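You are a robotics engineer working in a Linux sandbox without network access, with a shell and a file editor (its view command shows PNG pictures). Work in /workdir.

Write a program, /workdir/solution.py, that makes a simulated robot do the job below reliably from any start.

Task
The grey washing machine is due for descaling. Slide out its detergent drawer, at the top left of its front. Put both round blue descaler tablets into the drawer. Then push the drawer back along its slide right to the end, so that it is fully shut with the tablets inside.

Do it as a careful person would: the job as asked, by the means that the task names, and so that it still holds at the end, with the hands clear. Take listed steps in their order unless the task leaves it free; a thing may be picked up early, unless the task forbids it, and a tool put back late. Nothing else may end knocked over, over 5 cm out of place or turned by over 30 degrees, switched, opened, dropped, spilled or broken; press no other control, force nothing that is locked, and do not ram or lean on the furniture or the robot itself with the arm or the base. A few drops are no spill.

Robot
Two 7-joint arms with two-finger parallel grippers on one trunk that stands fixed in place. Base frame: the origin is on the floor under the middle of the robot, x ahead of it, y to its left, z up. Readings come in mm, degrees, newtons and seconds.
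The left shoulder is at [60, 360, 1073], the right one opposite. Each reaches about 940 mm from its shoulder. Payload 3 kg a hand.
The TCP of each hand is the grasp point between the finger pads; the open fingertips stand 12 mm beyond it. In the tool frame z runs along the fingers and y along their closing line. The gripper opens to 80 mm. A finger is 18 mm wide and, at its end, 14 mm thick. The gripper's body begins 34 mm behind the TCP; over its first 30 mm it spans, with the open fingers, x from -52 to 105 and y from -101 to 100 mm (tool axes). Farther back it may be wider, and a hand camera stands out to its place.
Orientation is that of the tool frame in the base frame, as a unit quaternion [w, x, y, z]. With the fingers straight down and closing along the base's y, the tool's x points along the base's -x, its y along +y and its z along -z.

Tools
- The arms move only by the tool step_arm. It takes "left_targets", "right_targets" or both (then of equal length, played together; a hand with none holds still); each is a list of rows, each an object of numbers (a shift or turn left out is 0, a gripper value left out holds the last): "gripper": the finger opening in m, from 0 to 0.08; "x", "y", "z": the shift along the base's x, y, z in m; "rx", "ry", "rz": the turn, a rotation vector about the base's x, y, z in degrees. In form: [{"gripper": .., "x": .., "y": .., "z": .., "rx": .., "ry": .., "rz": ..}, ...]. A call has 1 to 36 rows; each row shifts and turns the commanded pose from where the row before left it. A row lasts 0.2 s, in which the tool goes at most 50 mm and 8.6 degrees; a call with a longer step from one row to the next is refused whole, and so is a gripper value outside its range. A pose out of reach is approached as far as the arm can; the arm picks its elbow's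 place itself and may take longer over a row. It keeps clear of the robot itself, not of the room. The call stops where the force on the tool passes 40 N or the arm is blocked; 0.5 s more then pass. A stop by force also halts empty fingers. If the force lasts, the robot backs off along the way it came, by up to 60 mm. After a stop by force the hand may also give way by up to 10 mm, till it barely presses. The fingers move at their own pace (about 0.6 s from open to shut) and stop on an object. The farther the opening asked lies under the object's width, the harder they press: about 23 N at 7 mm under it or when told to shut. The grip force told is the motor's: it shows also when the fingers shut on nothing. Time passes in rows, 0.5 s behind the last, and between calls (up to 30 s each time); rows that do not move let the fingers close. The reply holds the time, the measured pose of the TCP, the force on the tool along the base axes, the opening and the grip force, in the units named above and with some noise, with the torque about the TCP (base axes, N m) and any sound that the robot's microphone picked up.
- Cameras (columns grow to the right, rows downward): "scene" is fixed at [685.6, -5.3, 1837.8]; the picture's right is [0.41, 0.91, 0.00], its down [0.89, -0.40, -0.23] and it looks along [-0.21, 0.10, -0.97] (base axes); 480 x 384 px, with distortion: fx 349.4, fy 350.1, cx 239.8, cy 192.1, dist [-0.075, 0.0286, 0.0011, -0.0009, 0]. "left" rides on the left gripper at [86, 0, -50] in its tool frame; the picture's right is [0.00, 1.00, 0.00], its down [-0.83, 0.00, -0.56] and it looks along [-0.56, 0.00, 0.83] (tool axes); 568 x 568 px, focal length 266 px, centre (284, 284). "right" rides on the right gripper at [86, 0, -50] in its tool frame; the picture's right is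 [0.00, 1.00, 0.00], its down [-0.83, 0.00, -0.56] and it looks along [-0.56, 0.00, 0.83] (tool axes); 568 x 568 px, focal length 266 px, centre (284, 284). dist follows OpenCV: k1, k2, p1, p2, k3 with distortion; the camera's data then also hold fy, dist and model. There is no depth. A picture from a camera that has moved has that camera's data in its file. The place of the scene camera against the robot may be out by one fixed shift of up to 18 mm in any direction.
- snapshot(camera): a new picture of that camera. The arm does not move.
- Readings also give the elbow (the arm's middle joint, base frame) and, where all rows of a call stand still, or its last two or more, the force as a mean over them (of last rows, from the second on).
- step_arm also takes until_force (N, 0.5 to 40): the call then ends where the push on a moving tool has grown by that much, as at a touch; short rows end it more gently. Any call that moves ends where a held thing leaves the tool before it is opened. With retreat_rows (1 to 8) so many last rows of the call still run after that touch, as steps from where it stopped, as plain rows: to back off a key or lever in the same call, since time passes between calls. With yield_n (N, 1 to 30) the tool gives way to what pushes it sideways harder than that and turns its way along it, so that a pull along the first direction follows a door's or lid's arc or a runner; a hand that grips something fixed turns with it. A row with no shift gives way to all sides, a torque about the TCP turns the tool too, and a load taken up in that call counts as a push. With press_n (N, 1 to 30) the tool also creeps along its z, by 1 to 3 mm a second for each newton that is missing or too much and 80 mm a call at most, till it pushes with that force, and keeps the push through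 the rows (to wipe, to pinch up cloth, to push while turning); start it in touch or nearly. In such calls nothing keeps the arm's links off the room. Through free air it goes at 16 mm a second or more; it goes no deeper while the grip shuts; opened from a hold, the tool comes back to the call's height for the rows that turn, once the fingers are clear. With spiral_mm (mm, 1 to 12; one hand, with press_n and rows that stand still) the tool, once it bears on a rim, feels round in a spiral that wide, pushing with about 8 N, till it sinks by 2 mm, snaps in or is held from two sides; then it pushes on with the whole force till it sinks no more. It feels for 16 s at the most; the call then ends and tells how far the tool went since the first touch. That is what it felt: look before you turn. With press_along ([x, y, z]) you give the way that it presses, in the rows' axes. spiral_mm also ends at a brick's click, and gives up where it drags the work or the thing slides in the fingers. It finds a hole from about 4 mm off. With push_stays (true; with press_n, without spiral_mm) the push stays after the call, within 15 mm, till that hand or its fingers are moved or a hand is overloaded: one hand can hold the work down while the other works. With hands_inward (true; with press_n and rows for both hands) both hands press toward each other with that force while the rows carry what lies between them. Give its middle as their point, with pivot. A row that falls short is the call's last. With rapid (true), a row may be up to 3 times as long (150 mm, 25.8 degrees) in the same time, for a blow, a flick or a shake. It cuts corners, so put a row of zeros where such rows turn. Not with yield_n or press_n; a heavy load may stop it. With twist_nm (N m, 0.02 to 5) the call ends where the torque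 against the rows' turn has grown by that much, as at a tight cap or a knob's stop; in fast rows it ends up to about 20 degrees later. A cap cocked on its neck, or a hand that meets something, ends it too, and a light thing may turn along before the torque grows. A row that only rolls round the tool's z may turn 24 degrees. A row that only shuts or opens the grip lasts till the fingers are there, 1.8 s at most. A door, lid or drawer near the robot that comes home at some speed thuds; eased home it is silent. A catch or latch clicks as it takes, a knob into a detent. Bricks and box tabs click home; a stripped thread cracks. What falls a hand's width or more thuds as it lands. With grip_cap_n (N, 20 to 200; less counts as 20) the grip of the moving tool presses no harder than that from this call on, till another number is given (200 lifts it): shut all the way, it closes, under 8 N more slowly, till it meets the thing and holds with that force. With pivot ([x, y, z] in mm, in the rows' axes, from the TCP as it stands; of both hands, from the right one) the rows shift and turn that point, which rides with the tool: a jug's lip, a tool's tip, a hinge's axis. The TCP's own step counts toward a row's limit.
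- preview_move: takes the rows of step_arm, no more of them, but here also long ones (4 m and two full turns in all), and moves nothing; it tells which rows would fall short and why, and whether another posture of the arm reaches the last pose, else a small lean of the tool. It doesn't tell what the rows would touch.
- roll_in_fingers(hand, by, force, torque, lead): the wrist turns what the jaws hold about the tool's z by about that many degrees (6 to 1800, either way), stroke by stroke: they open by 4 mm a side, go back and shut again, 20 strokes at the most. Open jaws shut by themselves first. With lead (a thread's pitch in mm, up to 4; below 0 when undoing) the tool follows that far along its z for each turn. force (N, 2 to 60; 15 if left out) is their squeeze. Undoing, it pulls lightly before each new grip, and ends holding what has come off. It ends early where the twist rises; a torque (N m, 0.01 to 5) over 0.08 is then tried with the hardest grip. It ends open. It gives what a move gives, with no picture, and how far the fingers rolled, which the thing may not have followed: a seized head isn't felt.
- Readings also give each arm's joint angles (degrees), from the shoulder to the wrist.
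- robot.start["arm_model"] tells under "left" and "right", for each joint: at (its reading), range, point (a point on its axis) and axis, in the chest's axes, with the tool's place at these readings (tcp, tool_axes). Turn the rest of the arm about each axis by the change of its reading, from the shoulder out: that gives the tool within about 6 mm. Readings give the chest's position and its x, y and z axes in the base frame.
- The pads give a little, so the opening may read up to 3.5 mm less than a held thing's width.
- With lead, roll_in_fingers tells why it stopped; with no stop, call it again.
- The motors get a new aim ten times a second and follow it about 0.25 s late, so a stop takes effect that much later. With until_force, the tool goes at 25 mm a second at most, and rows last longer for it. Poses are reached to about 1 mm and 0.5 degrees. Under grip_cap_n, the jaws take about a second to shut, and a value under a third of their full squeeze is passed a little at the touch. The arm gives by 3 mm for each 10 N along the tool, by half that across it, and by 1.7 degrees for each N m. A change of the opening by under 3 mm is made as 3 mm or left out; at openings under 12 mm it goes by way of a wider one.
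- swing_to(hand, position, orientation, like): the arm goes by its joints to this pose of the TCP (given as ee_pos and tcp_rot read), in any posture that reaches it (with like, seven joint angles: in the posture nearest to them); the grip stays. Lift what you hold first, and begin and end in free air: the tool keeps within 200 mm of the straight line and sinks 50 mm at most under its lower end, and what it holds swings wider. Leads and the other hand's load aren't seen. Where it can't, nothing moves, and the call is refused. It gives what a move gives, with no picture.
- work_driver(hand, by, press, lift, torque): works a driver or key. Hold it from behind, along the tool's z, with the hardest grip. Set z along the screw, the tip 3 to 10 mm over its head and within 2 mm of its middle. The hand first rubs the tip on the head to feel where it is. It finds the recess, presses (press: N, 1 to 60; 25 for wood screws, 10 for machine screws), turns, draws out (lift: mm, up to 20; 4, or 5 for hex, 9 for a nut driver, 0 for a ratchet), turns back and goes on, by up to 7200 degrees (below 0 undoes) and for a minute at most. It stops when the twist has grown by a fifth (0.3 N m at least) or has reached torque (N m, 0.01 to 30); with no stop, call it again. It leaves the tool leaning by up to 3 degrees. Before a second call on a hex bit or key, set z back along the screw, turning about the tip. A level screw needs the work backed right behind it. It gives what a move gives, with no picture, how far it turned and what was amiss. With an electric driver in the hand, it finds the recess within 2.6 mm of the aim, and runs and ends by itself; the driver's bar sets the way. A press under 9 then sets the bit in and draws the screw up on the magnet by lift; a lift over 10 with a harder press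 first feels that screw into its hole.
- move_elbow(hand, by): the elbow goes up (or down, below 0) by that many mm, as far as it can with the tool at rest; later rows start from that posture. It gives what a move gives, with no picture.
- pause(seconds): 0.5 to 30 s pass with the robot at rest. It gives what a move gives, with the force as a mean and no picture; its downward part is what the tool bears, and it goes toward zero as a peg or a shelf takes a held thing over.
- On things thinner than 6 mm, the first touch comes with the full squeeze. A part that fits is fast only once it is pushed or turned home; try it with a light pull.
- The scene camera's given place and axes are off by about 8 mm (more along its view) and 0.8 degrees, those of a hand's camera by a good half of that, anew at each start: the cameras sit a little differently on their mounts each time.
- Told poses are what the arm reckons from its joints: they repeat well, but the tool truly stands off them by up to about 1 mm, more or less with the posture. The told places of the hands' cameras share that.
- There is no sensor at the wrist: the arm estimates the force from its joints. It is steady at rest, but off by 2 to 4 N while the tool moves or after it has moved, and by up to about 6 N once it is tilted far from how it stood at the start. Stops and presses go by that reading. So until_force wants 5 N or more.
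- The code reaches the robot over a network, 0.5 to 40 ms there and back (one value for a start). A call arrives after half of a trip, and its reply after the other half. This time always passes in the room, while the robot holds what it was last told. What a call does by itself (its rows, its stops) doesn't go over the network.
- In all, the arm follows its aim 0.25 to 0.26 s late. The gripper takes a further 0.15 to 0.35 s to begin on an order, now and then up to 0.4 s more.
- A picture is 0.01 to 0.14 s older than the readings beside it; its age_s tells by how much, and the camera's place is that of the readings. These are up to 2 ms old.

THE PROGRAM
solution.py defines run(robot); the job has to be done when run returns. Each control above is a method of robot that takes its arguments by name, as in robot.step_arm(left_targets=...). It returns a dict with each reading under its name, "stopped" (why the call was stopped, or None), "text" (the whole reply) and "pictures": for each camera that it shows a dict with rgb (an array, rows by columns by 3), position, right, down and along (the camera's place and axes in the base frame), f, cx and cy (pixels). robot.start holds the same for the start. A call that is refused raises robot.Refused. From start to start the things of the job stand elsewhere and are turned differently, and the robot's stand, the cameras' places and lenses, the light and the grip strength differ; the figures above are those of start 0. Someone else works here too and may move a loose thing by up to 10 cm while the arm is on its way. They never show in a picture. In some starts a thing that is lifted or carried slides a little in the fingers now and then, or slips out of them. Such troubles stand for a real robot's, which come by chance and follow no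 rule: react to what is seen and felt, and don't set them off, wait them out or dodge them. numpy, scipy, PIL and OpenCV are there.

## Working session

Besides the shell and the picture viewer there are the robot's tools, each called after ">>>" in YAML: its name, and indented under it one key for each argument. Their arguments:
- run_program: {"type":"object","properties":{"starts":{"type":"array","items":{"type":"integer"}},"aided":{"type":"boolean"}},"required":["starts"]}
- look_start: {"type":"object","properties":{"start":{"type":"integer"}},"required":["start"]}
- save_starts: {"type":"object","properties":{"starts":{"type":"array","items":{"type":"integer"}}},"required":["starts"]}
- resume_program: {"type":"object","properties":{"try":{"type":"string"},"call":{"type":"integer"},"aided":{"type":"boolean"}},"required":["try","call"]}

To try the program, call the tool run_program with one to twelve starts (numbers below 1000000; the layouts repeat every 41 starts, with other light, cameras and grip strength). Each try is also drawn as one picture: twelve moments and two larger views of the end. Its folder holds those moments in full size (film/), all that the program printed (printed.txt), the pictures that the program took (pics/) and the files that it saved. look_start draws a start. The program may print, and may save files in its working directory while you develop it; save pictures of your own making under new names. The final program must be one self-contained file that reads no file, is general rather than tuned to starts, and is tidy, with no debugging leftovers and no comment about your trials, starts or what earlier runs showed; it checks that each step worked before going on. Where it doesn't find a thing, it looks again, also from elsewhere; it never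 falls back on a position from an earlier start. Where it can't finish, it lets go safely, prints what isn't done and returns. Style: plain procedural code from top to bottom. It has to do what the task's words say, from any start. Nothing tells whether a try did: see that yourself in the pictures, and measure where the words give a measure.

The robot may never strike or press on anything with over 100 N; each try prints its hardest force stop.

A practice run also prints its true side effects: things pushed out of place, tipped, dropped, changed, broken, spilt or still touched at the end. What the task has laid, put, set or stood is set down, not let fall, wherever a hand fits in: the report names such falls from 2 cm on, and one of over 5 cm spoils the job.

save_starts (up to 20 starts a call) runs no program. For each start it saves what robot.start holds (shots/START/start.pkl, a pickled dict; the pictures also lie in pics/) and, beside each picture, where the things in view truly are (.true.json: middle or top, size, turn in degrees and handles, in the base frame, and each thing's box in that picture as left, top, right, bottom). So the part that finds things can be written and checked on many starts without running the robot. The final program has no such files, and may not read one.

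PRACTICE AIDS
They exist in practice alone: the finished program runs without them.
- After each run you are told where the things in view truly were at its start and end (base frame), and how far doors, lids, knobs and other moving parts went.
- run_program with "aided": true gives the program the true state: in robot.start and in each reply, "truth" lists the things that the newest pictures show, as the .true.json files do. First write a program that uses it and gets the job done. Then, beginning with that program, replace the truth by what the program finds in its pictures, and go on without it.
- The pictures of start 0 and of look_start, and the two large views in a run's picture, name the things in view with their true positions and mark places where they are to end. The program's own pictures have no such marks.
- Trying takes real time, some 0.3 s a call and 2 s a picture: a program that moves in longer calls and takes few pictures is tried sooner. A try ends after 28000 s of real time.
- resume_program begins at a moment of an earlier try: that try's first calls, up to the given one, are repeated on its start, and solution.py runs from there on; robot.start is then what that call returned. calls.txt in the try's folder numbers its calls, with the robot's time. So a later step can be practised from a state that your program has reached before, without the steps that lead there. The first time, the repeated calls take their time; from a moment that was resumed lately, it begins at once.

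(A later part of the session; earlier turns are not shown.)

>>> run_program:
  starts: [296,308]

```text
start 296: the program ran to its end; ended at 216 s after 102 calls; force stops 1, the hardest at 50 N; side effects: none; picture: runs/033_start296/film.png
truly, at the start (base frame, mm): detergent drawer middle [731.0, 19.0, 763.0], slid to 0.0 (shut 0.0, open 164.0); descaler tablet middle [508.0, -326.0, 966.0], turned -22.0 degrees; descaler tablet middle [480.0, -433.0, 966.0], turned -166.0 degrees; microwave time dial middle [617.0, -275.0, 1108.0], turned to 0.0 degrees (shut 0.0, open 300.0); microwave start button middle [611.0, -294.0, 1048.0], slid to -0.0 (shut 0.0, open 3.0); air freshener pot middle [534.0, -506.0, 990.0], turned -135.0 degrees; microwave stop button middle [636.0, -268.0, 1048.0], slid to -0.0 (shut 0.0, open 3.0); bag clip middle [695.0, -264.0, 1225.0], turned -133.0 degrees; bag clip jaw middle [694.0, -264.0, 1232.0], turned to -0.0 degrees (shut 0.0, open 120.0); pothos plant middle [621.0, -567.0, 1116.0], turned -135.0 degrees; microwave door release button middle [620.0, -278.0, 1005.0], slid to -0.0 (shut 0.0, open 10.0); white storage tub middle [815.0, -294.0, 1289.0], turned -137.0 degrees; laundry soap bottle middle [441.0, -571.0, 916.0], turned -125.0 degrees; pink strainer tub middle [842.0, -269.0, 1302.0], turned -137.0 degrees; dish rag middle [381.0, -485.0, 843.0], its own corners [[382.0, -439.0, 837.0], [274.0, -485.0, 838.0], [383.0, -585.0, 837.0], [473.0, -499.0, 838.0]], 75% lying open; microwave door middle [787.0, -133.0, 1098.0], turned to 0.0 degrees (shut 0.0, open 88.0)
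truly, at the end (base frame, mm): detergent drawer middle [731.0, 19.0, 763.0], slid to 0.0 (shut 0.0, open 164.0); laundry soap bottle middle [441.0, -571.0, 916.0], turned -125.0 degrees; dish rag middle [381.0, -485.0, 843.0], its own corners [[382.0, -439.0, 837.0], [274.0, -485.0, 838.0], [383.0, -585.0, 837.0], [473.0, -499.0, 838.0]], 75% lying open; washroom door middle [419.0, 579.0, 998.0], turned to 0.0 degrees (shut 0.0, open 88.0); air freshener pot middle [534.0, -506.0, 990.0], turned -135.0 degrees
truly, parts that move: detergent drawer slides from 0 (shut) to 164 (open) mm: 0 at the start, 0 to 159.6 on the way, 0 at the end; microwave time dial turns from 0 (shut) to 300 (open) degrees: 0 at the start, 0 to 0 on the way, 0 at the end; microwave start button slides from 0 (shut) to 3 (open) mm: -0 at the start, -0 to -0 on the way, -0 at the end; microwave stop button slides from 0 (shut) to 3 (open) mm: -0 at the start, -0 to -0 on the way, -0 at the end; bag clip jaw turns from 0 (shut) to 120 (open) degrees: -0 at the start, -0 to -0 on the way, -0 at the end; microwave door release button slides from 0 (shut) to 10 (open) mm: -0 at the start, -0 to -0 on the way, -0 at the end; microwave door turns from 0 (shut) to 88 (open) degrees: 0 at the start, 0 to 0 on the way, 0 at the end; washroom door turns from 0 (shut) to 88 (open) degrees: 0 at the start, 0 to 0 on the way, 0 at the end
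Both tablets are in the drawer and it is shut.
6 swing r  [ 208.4 -319.7 1195.6] F[ 2.3  the force on the tool passed its limit at 50 
['] frame [662.8  83.5] -44.71 tray[-57.5  16.9]0.95 tray[-82.3 -22.3]0.95'] ['392.6', '392.5', '392.2', '384.5', '392.6', '393.0']

start 308: the program ran to its end; ended at 341 s after 166 calls; force stops 1, the hardest at 40 N; side effects: none; picture: runs/033_start308/film.png
truly, at the start (base frame, mm): detergent drawer middle [978.0, 196.0, 763.0], slid to 0.0 (shut 0.0, open 164.0); descaler tablet middle [755.0, -164.0, 966.0], turned 24.0 degrees; descaler tablet middle [769.0, -232.0, 966.0], turned -158.0 degrees; microwave time dial middle [865.0, -98.0, 1108.0], turned to 0.0 degrees (shut 0.0, open 300.0); microwave start button middle [858.0, -117.0, 1048.0], slid to -0.0 (shut 0.0, open 3.0); microwave stop button middle [884.0, -91.0, 1048.0], slid to -0.0 (shut 0.0, open 3.0); microwave door release button middle [868.0, -101.0, 1005.0], slid to -0.0 (shut 0.0, open 10.0); air freshener pot middle [781.0, -329.0, 990.0], turned -135.0 degrees; bag clip jaw middle [942.0, -88.0, 1232.0], turned to -0.0 degrees (shut 0.0, open 120.0); bag clip middle [943.0, -87.0, 1225.0], turned -133.0 degrees; dish rag middle [629.0, -308.0, 843.0], its own corners [[629.0, -262.0, 837.0], [522.0, -308.0, 838.0], [630.0, -408.0, 837.0], [721.0, -322.0, 838.0]], 75% lying open; laundry soap bottle middle [688.0, -394.0, 916.0], turned -125.0 degrees
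truly, at the end (base frame, mm): detergent drawer middle [978.0, 196.0, 763.0], slid to -0.0 (shut 0.0, open 164.0); dish rag middle [629.0, -308.0, 843.0], its own corners [[629.0, -262.0, 837.0], [522.0, -308.0, 838.0], [630.0, -408.0, 837.0], [721.0, -322.0, 838.0]], 75% lying open; laundry soap bottle middle [688.0, -394.0, 916.0], turned -125.0 degrees
truly, parts that move: detergent drawer slides from 0 (shut) to 164 (open) mm: 0 at the start, 0 to 158.7 on the way, -0 at the end; microwave time dial turns from 0 (shut) to 300 (open) degrees: 0 at the start, 0 to 0 on the way, 0 at the end; microwave start button slides from 0 (shut) to 3 (open) mm: -0 at the start, -0 to -0 on the way, -0 at the end; microwave stop button slides from 0 (shut) to 3 (open) mm: -0 at the start, -0 to -0 on the way, -0 at the end; microwave door release button slides from 0 (shut) to 10 (open) mm: -0 at the start, -0 to -0 on the way, -0 at the end; bag clip jaw turns from 0 (shut) to 120 (open) degrees: -0 at the start, -0 to -0 on the way, -0 at the end; microwave door turns from 0 (shut) to 88 (open) degrees: 0 at the start, 0 to 0 on the way, 0 at the end; washing machine programme dial turns from 0 (shut) to 250 (open) degrees: 0 at the start, 0 to 0 on the way, 0 at the end
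Both tablets are in the drawer and it is shut.
159 step_ l slid [ 20.  -22.9 818. ] F[-  the force on the tool passed its limit at 40 
['] frame [913.1 260.6] -44.58 '] ['380.3', '379.3', '381.1', '381.1']
```

```bash
cd /workdir; head -40 runs/033_start296/trace.txt; cat runs/033_start296/printed.txt
```

```text
  [note_tablets 0.1s] frame [664.7  82. ] -45.00 
  [note_tablets 0.1s] frame [664.7  82. ] -45.00 shelf[ 231.8 -496.9]0.96 shelf[ 175.4 -400.4]0.96
  [route 0.1s] left 1 legs, goal 0 [ -6. -60.  -3. 130.   2. 112. -58.]
  [route 0.1s] right 1 legs, goal 0 [-29. -60. -27. 146.  -6. 113.  52.]
  [handle_plans 0.6s] left 8 cost 31 y90 t1 l-80 > y90 t1 l-80 [-206.2  -12.7  786.2]
  [handle_plans 1.0s] right 8 cost 31 y90 t-2 l-78 > y90 t-2 l-78 [-205.5  -22.4  787.4]
  [route 0.1s] left 1 legs, goal 0 [ -6. -60.  -3. 130.   2. 112. -58.]
1 swing l  [-264.6  -67.2 1257.6] F[0.6 0.5 0. ] g80.0/0 arm156 j55 dq0  
2 swing l  [-352.4  -54.3 1281.7] F[0.6 0.4 0.3] g80.0/0 arm131 j51 dq0  
3 swing l  [-437.   -61.9 1295. ] F[ 1.6 -0.6  0.4] g80.0/0 arm118 j47 dq1  
4 swing l  [-511.3  -87.9 1296.8] F[2.  0.3 1.3] g80.0/0 arm117 j40 dq1  
5 step_ r  [ 266.  -434.8 1173. ] F[ 1.4  1.1 -0.9] g40.0/0 arm24 j56  
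  [route 0.3s] right 2 legs, goal 0 [ 46.  67.  14.  72. -93.  89.  50.]
6 swing r  [ 208.4 -319.7 1195.6] F[ 2.3 -5.8  0.5] g48.6/4 arm58 j66 dq10 stopped (right hand): the force on the tool passed its limit at 50 N (the readings are from after the stop); the commanded pose is now the measured one 
  [route 0.7s] right 3 legs, goal 0 [ 46.  67.  14.  72. -93.  89.  50.]
7 swing r  [ 133.1 -276.9 1237.7] F[ 0.6  1.4 -0.1] g47.4/0 arm136 j70 dq0  
8 swing r  [ -52.9 -124.1  988.4] F[ 0.4  4.1 -1.2] g47.4/0 arm183 j66 dq0  
9 swing r  [-41.3 -60.2 894.7] F[0.1 3.6 0.1] g47.4/0 arm156 j51 dq2  
10 swing r  [-46.2 -22.5 787.2] F[0.4 6.8 3.1] g47.4/0 arm124 j32 dq2  
  [take_up 33.4s] from actual posture: 10 planned 10
  [note_tablets 0.0s] frame [666.9  81.3] -45.46 shelf[ 231.8 -496.9]0.96 shelf[ 175.4 -400.4]0.96
12 step_ r entry [-44.6 -21.8 787.9] F[2.1 8.1 1.3] g47.4/0 arm123 j32  
13 step_ r grip [ -2.  -15.6 778.2] F[ 1.2  5.  -1.6] g47.4/0 arm80 j30  
14 step_ r  [ -2.  -15.6 777.8] F[ 1.7  5.4 -1.5] g9.8/30 arm79 j30  
15 step_ r drawn [-161.5  -16.9  777.9] F[ 3.  -0.2  1.2] g9.8/30 arm91 j21  
16 step_ r  [-161.6  -16.8  777.9] F[1.9 4.3 0.2] g39.8/0 arm79 j21  
17 step_ r  [-205.3  -22.8  787.1] F[0.5 5.  0.8] g39.8/0 arm67 j18  
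  [drawer_in 0.0s] seen 159.5182427859229 believed 159.5
  [carry_plans 5.1s] left 8 cost 151 y7 t-17 l0 > y-7 t6 l-0 [-66.5  10.  765. ]
  [carry_plans 9.2s] right 8 cost 138 y39 t-5 l0 > y-11 t8 l1 [-64.3  14.3 765. ]
19 step_ r  [-205.3  -22.8  786.9] F[0.2 5.  0.8] g49.8/0 arm67 j18  
  [route 0.2s] right 3 legs, goal 1 [ 10. -23.  -3. 144.  -2.  57.  19.]
20 swing r  [-208.1  -44.2  922.4] F[ 0.8  5.8 -0.3] g49.8/0 arm99 j42 dq2  
21 swing r  [ -33.8 -186.   893.5] F[0.5 3.5 0.1] g49.8/0 arm99 j65 dq1  
22 swing r  [  85.  -293.7  994.1] F[-0.6  1.8  1.4] g49.8/0 arm120 j51 dq1  
23 swing r  [ 147.  -413.7 1068.7] F[1.  1.4 0.3] g49.8/0 arm71 j30 dq1  
  [take_up 34.9s] from actual posture: 58 planned 58
24 step_ r entry [ 148.3 -412.7 1068.3] F[1.1 1.4 0.3] g49.8/0 arm70 j30  
25 step_ r hover [ 174.6 -401.3 1030.6] F[ 1.3  1.4 -0.3] g49.8/0 arm45 j31  
  [note_tablets 0.1s] frame [665.2  82.3] -45.00 shelf[ 175.8 -400.5]0.97 shelf[ 231.4 -496.5]0.92
Both tablets are in the drawer and it is shut.
6 swing r  [ 208.4 -319.7 1195.6] F[ 2.3  the force on the tool passed its limit at 50 
['] frame [662.8  83.5] -44.71 tray[-57.5  16.9]0.95 tray[-82.3 -22.3]0.95'] ['392.6', '392.5', '392.2', '384.5', '392.6', '393.0']
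```

```bash
cd /workdir; cat dev/p1_model.py dev/p4_plan.py
```

```text
"""Put two descaler tablets into the detergent drawer of the washing machine and shut it.

The work is planned in the machine's frame, which is found in the pictures of each run: its
origin is on the floor under the middle of the shut drawer's handle, u runs into the machine,
v to the left and z up. Lengths are in mm, angles in degrees, boxes (u0, u1, v0, v1, z0, z1).
A seventh number rounds a box off sideways by that radius, which also gives upright cylinders.
"""
from types import SimpleNamespace

import cv2
import numpy as np
from scipy.ndimage import gaussian_filter1d
from scipy.optimize import minimize
from scipy.sparse.csgraph import dijkstra
from scipy.spatial.transform import Rotation

U, V, UP = np.eye(3)
OTHER = {"left": "right", "right": "left"}

HANDLE, HANDLE_THICKNESS = np.array([0.0, 0.0, 778.0]), 12.0
SLIDE = 164.0
TRAY_FLOOR, TRAY_RIM = 731.0, 791.0
TABLETS, TABLET_RADIUS, TABLET_HEIGHT = 2, 16.0, 13.0

FURNITURE = {
    "machine": (35, 640, -497, 97, 0, 865),
    "shelf": (158, 700, -547, 160, 920, 960),
    "counter": (85, 700, -2000, -540, 0, 838),
    "side panel": (90, 700, -540, -497, 0, 920),
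    "dial": (2, 35, -210, -146, 760, 824),
    "buttons": (26, 35, -254, -96, 728, 756),
    "porthole": (-25, 35, -450, 50, 200, 718),
    "microwave": (226, 620, -328, 115, 960, 1232),
    "microwave controls": (212, 226, -318, -222, 985, 1200),
    "tubs": (280, 620, -310, 100, 1222, 1380),
    "board": (195, 470, 128, 160, 960, 1258),
    "air freshener": (323, 323, -510, -510, 960, 1020, 32),
    "plant pot": (428, 428, -492, -492, 960, 1100, 68),
    "leaves": (428, 428, -492, -492, 1085, 1271, 108),
    "bottle": (265, 342, -654, -592, 838, 1000),
    "sink wall": (420, 700, -2000, -600, 838, 2500),
    "wall": (-2000, 700, 156, 400, 0, 2500),
    "door frame": (-110, 0, 148, 160, 0, 2500),
    "door handle": (-900, -730, 100, 160, 1020, 1090),
    "overhead": (-2000, 700, -2000, 400, 1720, 2500),
}
DRAWER = {
    "drawer front": (35, 49, -84, 84, 722, 836),
    "tray front": (49, 57, -70, 70, 725, TRAY_RIM),
    "tray right": (49, 245, -70, -67, 725, TRAY_RIM),
    "tray left": (49, 245, 67, 70, 725, TRAY_RIM),
    "tray": (57, 245, -67, 67, 725, TRAY_FLOOR),
    "handle": (-6, 35, -70, 70, 772, 784),
}
ELBOW_STRAIGHT = 30.0
ROBOT_PLATE = (-185, 185, -490, 490, 690, 742)
ROBOT_MAST = (-170, -90, -40, 40, 742, 2000)
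HAND = [
    (-18, 18, -103, 103, -108, -34),
    (-25, 25, -70, 70, -108, -65),
    (-32, 32, -32, 32, -112, -88),
    (-18, 18, -93, 93, -148, -108),
    (-52, -28, -18, 18, -81, -45),
    (88, 103, -13, 13, -60, -49),
    (77, 112, -13, 13, -83, -60),
    (30, 80, -6, 6, -98, -70),
]


class Unfinished(Exception):
    """The job cannot be carried on."""


# ---------------------------------------------------------------- geometry

def unit(vector):
    return np.asarray(vector, float) / np.linalg.norm(vector, axis=-1, keepdims=True)


def turn(axis, degrees):
    return Rotation.from_rotvec(np.multiply.outer(np.radians(degrees), axis)).as_matrix()


def downward(yaw, tilt, lean=0.0):
    """Tool axes, fingers down: the camera toward -u turned by yaw, the camera's side raised by
    tilt, and the fingers' closing line tipped by lean."""
    return turn(UP, yaw) @ np.diag([-1.0, 1.0, -1.0]) @ turn(V, tilt) @ turn(U, lean)


def turn_between(first, last):
    """The rotation vector, in radians, that takes axes to others."""
    return Rotation.from_matrix(last @ np.swapaxes(first, -1, -2)).as_rotvec()


def grid(*ranges):
    return np.stack(np.meshgrid(*ranges, indexing="ij"), -1).reshape(-1, len(ranges))


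def measures(boxes):
    """Middles, half sizes and rounding radii of boxes."""
    numbers = np.array([(*box, 0)[:7] for box in boxes], float)
    low, high = numbers[:, 0:6:2], numbers[:, 1:6:2]
    return (low + high) / 2, (high - low) / 2, numbers[:, 6]


def obstacles(job):
    """The named boxes of the room, with the drawer as it now stands."""
    drawer = {name: (box[0] - job.pulled, box[1] - job.pulled, *box[2:])
              for name, box in DRAWER.items()}
    tablets = {f"tablet {number}": (u, u, v, v, z - TABLET_HEIGHT / 2, z + TABLET_HEIGHT / 2,
                                    TABLET_RADIUS)
               for number, (u, v, z) in enumerate(tablet.middle for tablet in job.tablets)}
    return {**FURNITURE, **drawer, **tablets}


def altered(job, **changes):
    """The job's state as it would be after the changes."""
    return SimpleNamespace(**{**vars(job), **changes})


# ---------------------------------------------------------------- the arms' model

def arm_model(job, hand):
    """Joint axes and tool of an arm at its first readings, in the machine's frame."""
    start = job.robot.start
    model = start["arm_model"][hand]
    axes = job.axes.T @ np.array(start["chest axes"]).T
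    chest = job.axes.T @ (np.array(start["chest position"]) - job.origin)
    limits = np.array(model["range"]).T
    limits[0, 3] = ELBOW_STRAIGHT
    return SimpleNamespace(
        at=np.array(model["at"]), limits=limits,
        points=np.array(model["point"]) @ axes.T + chest, lines=unit(model["axis"]) @ axes.T,
        tcp=axes @ model["tcp"] + chest, tool=axes @ np.array(model["tool_axes"]).T,
        inward=1 if hand == "right" else -1)


def set_frame(job, origin, yaw):
    job.origin, job.yaw, job.axes = origin, yaw, turn(UP, yaw)
    job.arms = {hand: arm_model(job, hand) for hand in OTHER}


def forward(arm, postures):
    """TCPs, tool axes, joint points and joint axes for rows of joint angles."""
    angles = np.radians(np.atleast_2d(postures) - arm.at)[:, :, None, None]
    rotation = np.tile(np.eye(3), (len(angles), 1, 1))
    shift = np.zeros((len(angles), 3))
    points, lines = np.zeros((2, len(angles), 7, 3))
    for i in range(7):
        points[:, i] = rotation @ arm.points[i] + shift
        lines[:, i] = rotation @ arm.lines[i]
        skew = np.cross(np.eye(3), arm.lines[i])
        rotation = rotation @ (np.eye(3) + np.sin(angles[:, i]) * skew
                               + (1 - np.cos(angles[:, i])) * (skew @ skew))
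        shift = points[:, i] - rotation @ arm.points[i]
    return rotation @ arm.tcp + shift, rotation @ arm.tool, points, lines


def inverse(arm, place, axes, postures, steps):
    """Bring postures to tool poses by least joint motion; also tell which of them got there."""
    postures = np.array(np.atleast_2d(postures), float)
    for _ in range(steps):
        tcp, tool, points, lines = forward(arm, postures)
        error = np.hstack([(place - tcp) / 200, turn_between(tool, axes)])
        jacobian = np.concatenate([np.cross(lines, tcp[:, None] - points) / 200, lines], 2)
        square = jacobian.transpose(0, 2, 1) @ jacobian + 2e-3 * np.eye(6)
        change = np.degrees(jacobian @ np.linalg.solve(square, error[..., None]))[..., 0]
        change /= np.maximum(1, np.abs(change).max(1, keepdims=True) / 25)
        postures = np.clip(postures + change, arm.limits[0] + 3, arm.limits[1] - 3)
    return postures, np.abs(error).max(1) < 4e-3


def arm_balls(arm, postures):
    """Balls that cover an arm: middles and radii. The last four stand for the gripper."""
    tcp, tool, points, lines = forward(arm, postures)
    shoulder, upper, elbow, wrist = (points[:, i] for i in (1, 2, 3, 4))
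    forearm = lines[:, 4] * ((wrist - elbow) * lines[:, 4]).sum(1, keepdims=True)
    bow = arm.inward * lines[:, 5]
    balls = [(shoulder + side * 55 * lines[:, 1], 75) for side in (-1, 1)]
    balls += [(shoulder - drop * UP, 80) for drop in (130, 260)]
    balls += [(shoulder + part * (upper - shoulder), 68) for part in (0.35, 0.6, 0.8)]
    balls += [(elbow + side * 50 * lines[:, 3], 66) for side in (-1, 1)]
    balls += [(wrist - part * forearm, 64) for part in (0.85, 0.7, 0.55)]
    balls += [(wrist - part * forearm + out * bow, 52)
              for part, out in ((0.4, 55), (0.25, 70), (0.12, 75))]
    balls += [(wrist + out * bow, 56) for out in (0, 40, 78)]
    balls += [(tcp - back * tool[:, :, 2], 49) for back in (135, 175, 215, 258)]
    balls += [(tcp + tool @ np.array(at, float), radius) for at, radius in (
        ((0, -62, -80), 62), ((0, 62, -80), 62), ((85, 0, -65), 30), ((0, 0, -35), 55))]
    return np.stack([ball[0] for ball in balls], 1), np.array([ball[1] for ball in balls], float)


def ball_gaps(middles, radii, boxes):
    """Least distance between each row of balls and the boxes."""
    def corner(a, b):
        return np.where((a > 0) & (b > 0), np.hypot(a, b), np.maximum(a, b))

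    centres, halves, rounds = measures(boxes)
    u, v, z = np.moveaxis(np.abs(middles[:, :, None] - centres) - halves, 3, 0)
    return (corner(corner(u, v) - rounds, z) - radii[:, None]).min((1, 2))


def hand_gaps(job, places, axes, opening, spared=()):
    """Least distance between the gripper and the room, by separating axes.

    The fingers may come near the boxes that are named in spared.
    """
    inner = opening / 2
    fingers = [(-9.5, 9.5, *sorted((side * inner, side * (inner + thick))), *reach)
               for side in (-1, 1)
               for thick, reach in ((14, (-6, 12)), (20, (-15, -6)), (26, (-34, -15)))]
    room = {name: box for name, box in obstacles(job).items()
            if name == "machine" or ball_gaps(places[None], np.full(len(places), 230), [box]) < 0}
    part_middles, part_halves, _ = measures(fingers + HAND)
    centres, halves, rounds = measures(room.values())
    fixed = np.vstack([turn(UP, np.arange(0, 180, 22.5 if rounds.any() else 90)) @ U, UP])
    grace = np.zeros((len(part_middles), len(room)))
    grace[:len(fingers), [name in spared for name in room]] = 100
    gaps = []
    for first in range(0, len(places), 200):
        place, tool = places[first:first + 200], axes[first:first + 200]
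        own = tool.transpose(0, 2, 1)
        crossed = np.cross(np.eye(3)[None, :, None], own[:, None]).reshape(-1, 9, 3)
        ways = np.concatenate([np.tile(fixed, (len(own), 1, 1)), own, unit(crossed + 1e-6)], 1)
        extent = np.abs(ways) @ halves.T + np.hypot(ways[..., :1], ways[..., 1:2]) * rounds
        part_at = ways @ (place[:, :, None] + tool @ part_middles.T)
        apart = (np.abs(part_at[..., None] - (ways @ centres.T)[:, :, None])
                 - (np.abs(ways @ tool) @ part_halves.T)[..., None] - extent[:, :, None])
        gaps.append((apart.max(1) + grace).min((1, 2)))
    return np.concatenate(gaps)


def arm_gaps(job, hand, postures, beside):
    """Least distance of an arm's links from the room, and of arm and gripper from the robot.

    The other arm is taken to stand in the posture beside.
    """
    middles, radii = arm_balls(job.arms[hand], postures)
    theirs, their_radii = arm_balls(job.arms[OTHER[hand]], beside)

    def between(a, a_radii, b, b_radii):
        distance = np.linalg.norm(a[:, :, None] - b[:, None], axis=3)
        return (distance - a_radii[:, None] - b_radii).min((1, 2))

    return np.min([
        ball_gaps(middles[:, 4:-4], radii[4:-4], obstacles(job).values()),
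        ball_gaps(middles[:, 4:] @ job.axes.T + job.origin, radii[4:], [ROBOT_PLATE, ROBOT_MAST]),
        between(middles[:, 4:], radii[4:], theirs, their_radii),
        between(middles[:, -11:], radii[-11:], middles[:, :6], radii[:6])], axis=0)


def joint_room(arm, postures):
    return np.minimum(postures - arm.limits[0], arm.limits[1] - postures).min(-1)




# ---------------------------------------------------------------- planning

ARM_MARGIN, JOINT_MARGIN, TRAVEL_MARGIN = 15.0, 9.0, 25.0
WORK_ZONE = (-330, 300, -560, 150, 700, 1350)
CAMERA, CAMERA_LOOK = np.array([86.0, 0.0, -50.0]), np.array([-0.56, 0.0, 0.83])
HANDLE_OPENING, PICK_OPENING, RELEASE_OPENING, FULL_OPENING = 40.0, 50.0, 40.0, 80.0
SHORT_OF_TOUCH = 4.0
OPEN_GROUND = {"shelf": ((190, -470, 0), (210, -395, 0)), "machine": ((72, -300, 0), (80, -90, 0))}


def posture_of(job, hand):
    return np.array(job.now[f"{hand}_joint angles"], float)


def clearance(job, hand, postures, beside):
    tcp, tool, _, _ = forward(job.arms[hand], postures)
    return np.minimum(arm_gaps(job, hand, postures, beside),
                      hand_gaps(job, tcp, tool, job.now[f"{hand}_finger_gap"]))


def rest_posture(job, hand):
    """A posture near the upright fold that an arm can get to, off the room and out of the work."""
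    arm = job.arms[hand]
    fold = np.array([0, -35, 0, 130, 0, 85, 0])
    postures = fold + job.rng.uniform(-1, 1, (3000, 7)) * [55, 25, 30, 25, 20, 30, 70]
    postures = postures[joint_room(arm, postures) > JOINT_MARGIN]
    middles, radii = arm_balls(arm, postures)
    aside = ball_gaps(middles[:, 7:], radii[7:], [WORK_ZONE])
    outward = -arm.inward * (middles[:, 7:] @ job.axes.T + job.origin)[..., 1]
    own_side = (outward - radii[7:]).min(1)
    free = clearance(job, hand, postures, posture_of(job, OTHER[hand]))
    off_furniture = ball_gaps(middles[:, 7:], radii[7:], FURNITURE.values())
    merit = (np.minimum(aside, 150) + np.minimum(own_side, 220) + np.minimum(off_furniture, 220)
             + 5 * np.minimum(free, 60) - 0.3 * np.abs(postures - fold).sum(1))
    best = np.argsort(-merit)[:20]
    path, _ = route(job, hand, postures[best], merit.max() - merit[best])
    return posture_of(job, hand) if path is None else path[-1]


def route(job, hand, goals, costs):
    """Postures that lead an arm, straight by its joints, to one of the goals; and its number."""
    arm, start, beside = job.arms[hand], posture_of(job, hand), posture_of(job, OTHER[hand])
    ends = np.vstack([start, goals, job.rests.get(hand, start)])
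    first, second = ends[job.rng.integers(len(ends), size=(2, 900))]
    first[::3] = start
    vias = first + job.rng.uniform(0, 1, (900, 1)) ** 2 * (second - first)
    vias += job.rng.normal(size=(900, 7)) * job.rng.uniform(4, 35, (900, 1))
    tcp, tool, _, _ = forward(arm, first[:90])
    raised = tcp + job.rng.uniform((-80, -80, 0), (40, 60, 240), (90, 3))
    vias[:90] = inverse(arm, raised, tool, first[:90], 5)[0]
    vias = vias[joint_room(arm, vias) > JOINT_MARGIN]
    vias = vias[clearance(job, hand, vias, beside) > TRAVEL_MARGIN + 15][:300]
    nodes = np.vstack([ends, vias])
    gaps = clearance(job, hand, nodes, beside)
    lengths = np.linalg.norm((nodes[:, None] - nodes) * [1.5, 1.5, 1, 1, 0.6, 0.6, 0.4], axis=2)
    weights = 10 + lengths * (1 + lengths / 600)
    sound = set()

    def clear(a, b):
        degrees = np.abs(nodes[b] - nodes[a]).max()
        parts = np.linspace(0, 1, int(degrees / 1.5) + 2)
        wanted = np.minimum(gaps[a] + 0.4 * degrees * parts, gaps[b] + 0.4 * degrees * (1 - parts))
        kept = clearance(job, hand, nodes[a] + parts[:, None] * (nodes[b] - nodes[a]), beside)
        return (kept >= np.minimum(wanted - 3, TRAVEL_MARGIN)).all()

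    for _ in range(400):
        distances, previous = dijkstra(weights, indices=0, return_predecessors=True)
        totals = distances[1:len(goals) + 1] + 10 * np.asarray(costs)
        if not np.isfinite(totals.min()):
            break
< truncated lines 328-333 >
...weights[a, b] = weights[b, a] = 0
                break
            sound.add((a, b))
        else:
            return nodes[path], path[-1] - 1
    return None, None


def stop(places, axes, opening, margin, spared=(), pulled=None):
    """One stop of a course: a tool pose for each candidate, and the rules for the way there.

    The gripper keeps the margin from all but the spared boxes; the drawer slides on to pulled.
    """
    return SimpleNamespace(places=places, axes=axes, opening=opening, margin=margin,
                           spared=spared, pulled=pulled)


def reach_for(job, hand, places, axes, tries):
    """Clear postures for tool poses, from random beginnings; and the pose's number for each."""
    arm = job.arms[hand]
    wrists = places - 215 * axes[:, :, 2]
    which = np.flatnonzero(np.linalg.norm(wrists - arm.points[1], axis=1) < 800)
    if not len(which):
        return which, np.zeros((0, 7))
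    which = job.rng.choice(which, tries)
    seeds = job.rng.uniform([-90, -60, -90, 60, -160, 0, -200],
                            [90, 70, 90, 160, 160, 160, 110], (tries, 7))
    seeds[::10] = posture_of(job, hand)
    postures, reached = inverse(arm, places[which], axes[which], seeds, 25)
    good = reached & (joint_room(arm, postures) > JOINT_MARGIN)
    good &= arm_gaps(job, hand, postures, job.rests[OTHER[hand]]) > ARM_MARGIN
    return which[good], postures[good]


def rehearse(job, hand, course, which, postures):
    """Lead postures along their candidates' courses. The cost of each grows with every
    narrow pass, and is infinite where the arm cannot follow or comes too near something."""
    arm, stops = job.arms[hand], list(course.values())
    costs, postures = np.zeros(len(which)), postures.copy()
    for last, goal in zip(stops[:1] + stops, stops):
        alive = np.flatnonzero(np.isfinite(costs))
        if not len(alive):
            break
        places, axes = last.places[which[alive]], last.axes[which[alive]]
        shifts = goal.places[which[alive]] - places
        turns = turn_between(axes, goal.axes[which[alive]])
        count = int(max(np.linalg.norm(shifts, axis=1).max() / 18,
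                        np.degrees(np.linalg.norm(turns, axis=1).max()) / 7)) + 1
        slide = 0 if goal.pulled is None else (goal.pulled - job.pulled) / count
        slack = np.full(len(alive), 15.0)
        for part in np.arange(1, count + 1) / count:
            job = altered(job, pulled=job.pulled + slide)
            on = np.flatnonzero(slack > 0)
            if not len(on):
                break
            place = places[on] + part * shifts[on]
            tool = Rotation.from_rotvec(part * turns[on]).as_matrix() @ axes[on]
            moved, reached = inverse(arm, place, tool, postures[alive[on]], 4)
            smooth = np.abs(moved - postures[alive[on]]).max(1) < 16
            postures[alive[on]] = moved
            slack[on] = np.min([
                np.where(reached & smooth, slack[on], -1), joint_room(arm, moved) - JOINT_MARGIN,
                arm_gaps(job, hand, moved, job.rests[OTHER[hand]]) - ARM_MARGIN,
                hand_gaps(job, place, tool, goal.opening, goal.spared) - goal.margin], 0)
        costs[alive] += np.where(slack > 0, (15 - slack) ** 2 / 8, np.inf)
    return costs


def plans_for(job, hand, course, costs, tries=2000):
    """The best ways in which a hand can run one of the candidate courses."""
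    entry, usable = course["entry"], np.flatnonzero(np.isfinite(costs))
    which, postures = reach_for(job, hand, entry.places[usable], entry.axes[usable], tries)
    which = usable[which]
    totals = (costs[which] + 0.03 * np.abs(postures - posture_of(job, hand)).sum(1)
              + rehearse(job, hand, course, which, postures))
    return [SimpleNamespace(hand=hand, posture=postures[i], cost=totals[i], course=course,
                            number=which[i])
            for i in np.argsort(totals)[:8] if np.isfinite(totals[i])]


def pointing(pitch, slant, roll):
    """Tool axes, fingers toward the machine, pitched down and slanted to the left."""
    return turn(V, pitch) @ turn(UP, slant) @ turn(V, 90) @ turn(UP, roll)


def handle_plans(job, hand, pull):
    """Ways to come at the drawer's handle, grip it, draw it out to pull and leave."""
    count = 1000
    pitch, slant = job.rng.uniform(5, 36, count), job.rng.uniform(-40, 48, count)
    axes = pointing(pitch, slant, job.rng.choice([90, -90], count))
    shut = HANDLE + np.outer(job.rng.uniform(-35, 35, count), V) - 2 * axes[:, :, 2]
    grip, drawn, back = shut - job.pulled * U, shut - pull * U, 45 * axes[:, :, 2]
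    course = {"entry": stop(grip - back, axes, HANDLE_OPENING, 15),
              "grip": stop(grip, axes, HANDLE_OPENING, 7, ["handle"]),
              "drawn": stop(drawn, axes, HANDLE_OPENING, 7, ["handle"], pull),
              "exit": stop(drawn - back, axes, HANDLE_OPENING, 7, ["handle"])}
    costs = 0.3 * np.abs(pitch - 20) + 0.5 * np.abs(slant) + 0.2 * np.abs(grip[:, 1])
    return plans_for(job, hand, course, costs)


def slide_plans(job, hand, goal):
    """Ways to slide the open drawer on or back, with shut fingertips against its front plate."""
    count = 2000
    outer, inner, _, _, _, top = DRAWER["drawer front"]
    face, way, pitches = (inner, -U, (85, 110)) if goal > job.pulled else (outer, U, (5, 80))
    pitch, slant = job.rng.uniform(*pitches, count), job.rng.uniform(-40, 40, count)
    axes = pointing(pitch, slant, job.rng.uniform(-180, 180, count))
    corners = grid((-9.5, 9.5), (-14, 14), (12,)) @ axes.transpose(0, 2, 1)
    tips = corners[np.arange(count), (corners @ way).argmax(1)]
    spots = job.rng.uniform((face, -40, top - 28), (face, 40, top - 12), (count, 3))
    near = spots - tips - SHORT_OF_TOUCH * way
    first, last = near - job.pulled * U, near - goal * U
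    gap, back = 12 * way, 45 * axes[:, :, 2]
    plate = ["drawer front"]
    course = {"entry": stop(first - gap - back, axes, 0, 15),
              "before": stop(first - gap, axes, 0, 4),
              "near": stop(first, axes, 0, 2),
              "slid": stop(last, axes, 0, 2, plate, goal),
              "off": stop(last - gap, axes, 0, 2, plate),
              "exit": stop(last - gap - back, axes, 0, 4, plate)}
    costs = 0.3 * np.abs(slant) + 0.2 * np.abs(spots[:, 1]) - 20 * axes[:, :, 2] @ way
    return plans_for(job, hand, course, costs)


def look_plans(job, hand, target):
    """Ways to hold a hand's camera so that it shows the target and what lies around it."""
    count = 600
    axes = downward(job.rng.uniform(-180, 180, count), job.rng.uniform(-40, 40, count))
    distance = job.rng.uniform(200, 380, count)
    sight = (axes @ turn(V, job.rng.uniform(0, 20, count))) @ CAMERA_LOOK
    eyes = target - distance[:, None] * sight
    course = {"entry": stop(eyes - axes @ CAMERA, axes, FULL_OPENING, TRAVEL_MARGIN)}
    costs = np.where(overlook(job, eyes, target, 0.7), 0.05 * distance, np.inf)
    return plans_for(job, hand, course, costs, tries=600)


def within_reach(job, hand, candidates, count):
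    """So many draws from those candidates (places, angles, costs) that a hand can take, or None."""
    places, angles, costs = candidates
    if not len(places):
        return None
    which, _ = reach_for(job, hand, places, downward(*angles.T), 2000)
    if not len(which):
        return None
    chances = (costs[which] - costs[which].min() + 8) ** -2.0
    draws = job.rng.choice(which, count, p=chances / chances.sum())
    return [values[draws] for values in candidates]


def grasps(job, tablet):
    """Poses in which the fingers fit around a tablet, their tips just clear of its support."""
    count = 4000
    angles = job.rng.uniform((-180, -48, 0), (180, 48, 0), (count, 3))
    axes = downward(*angles.T)
    sine, cosine = axes[:, 2, 0], -axes[:, 2, 2]
    pinch = np.column_stack([-7 * sine, np.zeros(count), np.full(count, 9.0)])
    places = tablet.middle - (axes @ pinch[..., None])[..., 0]
    places[:, 2] = tablet.middle[2] - TABLET_HEIGHT / 2 + 1.3 + 12 * cosine + 9 * np.abs(sine)
    fit = hand_gaps(job, places, axes, PICK_OPENING, [tablet.support]) > 7
    return places[fit], angles[fit], 0.6 * np.abs(angles[fit, 1])


def releases(job):
    """Poses in which the fingers get deep into the open drawer, beside what lies in it.

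    The first tablet goes to the left, so that there is room for the second.
    """
    count = 6000
    places = job.rng.uniform((78, -24, 784), (165, 24, 784), (count, 3)) - job.pulled * U
    angles = job.rng.uniform((-25, -14, -14), (25, 28, 14), (count, 3))
    angles[::4, 0] += 180
    angles[::2, 2] *= 0.2
    axes = downward(*angles.T)
    fit = hand_gaps(job, places, axes, RELEASE_OPENING) > 3.5
    sinking = np.flatnonzero(fit)
    while len(sinking):
        gaps = hand_gaps(job, places[sinking] - UP, axes[sinking], RELEASE_OPENING)
        sinking = sinking[gaps > 3.5]
        places[sinking] -= UP
    costs = 4 * (places[:, 2] - 760)
    taken = [tablet.middle for tablet in job.tablets if tablet.support == "tray"] or job.released
    if not taken:
        costs += np.maximum(14 - places[:, 1], 0)
    for spot in taken:
        apart = np.linalg.norm((places + 9 * axes[:, :, 2] - spot)[:, :2], axis=1)
        costs += 3 * np.maximum(38 - apart, 0)
    return places[fit], angles[fit], costs[fit]


def approach(job, places, axes, opening, tablet):
    """The first stops of a course that comes down on a tablet from the open side, and their costs.

    Where the hand hovers, its camera has to look down on the tablet.
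    """
    back, rise = 14 + 70 * job.rng.uniform(0, 1, (2, len(places))) ** 2
    hover = places - back[:, None] * axes[:, :, 2] + np.outer(rise, UP)
    retreat = job.rng.uniform((-110, -40, 0), (0, 30, 40), (len(places), 3))
    course = {"entry": stop(hover + retreat, axes, opening, 15),
              "hover": stop(hover, axes, opening, 6),
              "touch": stop(places, axes, opening, 6, [tablet.support])}
    seen = overlook(job, hover + axes @ CAMERA, tablet.middle, 0.48)
    return course, np.where(seen, 0.1 * (back + rise), np.inf)


def carry_plans(job, hand, tablet, picks, drops):
    """Ways to take a tablet and bring it, low over the shelf and the machine's top, to a drop.

    Without drops it is laid on the machine's top, nearer to the drawer.
    """
    count, draw, top = 3000, job.rng.uniform, FURNITURE["machine"][5]
    picks = within_reach(job, hand, picks, count)
    if not picks:
        return []
    grip, angles, costs = picks
    if drops:
        drops, base = within_reach(job, hand, drops, count), []
        if not drops:
            return []
        low, last_angles, drop_costs = drops
    else:
        low, base = draw(*OPEN_GROUND["machine"], (count, 3)), ["machine"]
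        low[:, 2] = top + TABLET_HEIGHT / 2 + grip[:, 2] - tablet.middle[2]
        last_angles = angles + np.outer(draw(-180, 180, count), (1, 0, 0))
        drop_costs = 0.1 * np.abs(low[:, 1] + 170)
        for other in job.tablets:
            drop_costs += np.maximum(90 - np.linalg.norm(low - other.middle, axis=1), 0)
    change = (last_angles - angles + 180) % 360 - 180
    long_way = np.abs(change[:, 0]) + draw(0, 200, count) > 290
    change[:, 0] -= 360 * np.sign(change[:, 0]) * long_way
    parts = np.maximum.accumulate(draw((-0.5, -0.5, 0), (2, 1.5, 3), (count, 3)).clip(0, 1), 1)
    axes, last_axes = downward(*angles.T), downward(*last_angles.T)

    course, approach_costs = approach(job, grip, axes, PICK_OPENING, tablet)
    lifted = grip - 14 * axes[:, :, 2] + 14 * UP
    edge = np.array(FURNITURE[tablet.support][0:6:2]) + 28
    clear = np.maximum(lifted + draw((-110, -70, 0), (0, 30, 20), (count, 3)), edge)
    turned = clear + np.outer(90 * draw(0, 1, count) ** 4, UP)
    out = np.column_stack([draw(70, 110, count), np.maximum(clear[:, 1], -450), turned[:, 2]])
    height = top + 30 + 70 * draw(0, 1, count) ** 2
    stretch = draw(-35, 48, count).clip(0)
    aside = draw(0, 45, count) + 0.6 * stretch
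    over = np.column_stack([draw(66, 85, count), low[:, 1] - aside, height])
    outward = unit(np.cross(over - job.arms[hand].points[1], UP))
    turned_axes, out_axes, down_axes, over_axes = (
        turn(outward * (part * stretch)[:, None], 1) @ downward(*(angles.T + part * change.T))
        for part in (*parts.T, 1))
    down = out + draw(0, 0.4, (count, 1)) * (over - out)
    down[:, 2] = height
    above = np.column_stack([low[:, :2], height])
    share = 0.5 - 0.006 * stretch[:, None]
    sight = above + share * (over - above)
    sight_axes = turn(share * stretch[:, None] * outward, 1) @ last_axes
    width = 2 * TABLET_RADIUS
    course.update(lifted=stop(lifted, axes, width, 6, [tablet.support]),
                  clear=stop(clear, axes, width, 6),
                  turned=stop(turned, turned_axes, width, 8),
                  out=stop(out, out_axes, width, 8),
                  down=stop(down, down_axes, width, 8),
                  over=stop(over, over_axes, width, 8),
                  sight=stop(sight, sight_axes, width, 8),
                  above=stop(above, last_axes, width, 8),
                  near=stop(low + 18 * UP, last_axes, width, 8),
                  low=stop(low, last_axes, RELEASE_OPENING, 3, base))
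    costs = (costs + drop_costs + 0.05 * np.abs(change[:, 0]) * (2 - parts[:, 0]) + 0.3 * stretch
             + 0.2 * (out - lifted)[:, 2] + 0.6 * (height - top) + 0.1 * np.abs(down - out)[:, 1])
    return plans_for(job, hand, course, costs + approach_costs)


def drag_plans(job, hand, tablet):
    """Ways to set one fingertip on a hemmed-in tablet and draw it into the open."""
    count, draw = 20000, job.rng.uniform
    tilt, aside = draw(-45, 58, count), draw((-7, -7, 0), (2, 2, 0), (count, 3))
    axes = downward(draw(-180, 180, count), tilt)
    finger = job.rng.choice([-1, 1], count) * (FULL_OPENING / 2 + 6)
    tips = np.column_stack([-9 * np.sign(tilt), finger, np.full(count, 12.0)])
    places = tablet.middle + aside + TABLET_HEIGHT / 2 * UP - (axes @ tips[..., None])[..., 0]
    shifts = draw(*OPEN_GROUND[tablet.support], (count, 3)) - tablet.middle * (1, 1, 0)
    costs = (0.3 * np.abs(tilt) + 0.2 * np.linalg.norm(shifts, axis=1)
             + np.linalg.norm(aside, axis=1))
    keep = hand_gaps(job, places, axes, FULL_OPENING, [tablet.support]) > 7
    for other in job.tablets:
        way = tablet.middle + np.linspace(0.2, 1, 9)[:, None, None] * shifts
        keep &= np.linalg.norm(way - other.middle, axis=2).min(0) > 2 * TABLET_RADIUS + 4
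    keep = np.repeat(np.flatnonzero(keep), 5)
    places, axes, drawn = places[keep], axes[keep], (places + shifts)[keep]
    course, approach_costs = approach(job, places, axes, FULL_OPENING, tablet)
    course.update(drawn=stop(drawn, axes, FULL_OPENING, 6, [tablet.support]),
                  exit=stop(drawn + 30 * UP, axes, FULL_OPENING, 6, [tablet.support]))
    return plans_for(job, hand, course, costs[keep] + approach_costs)
```

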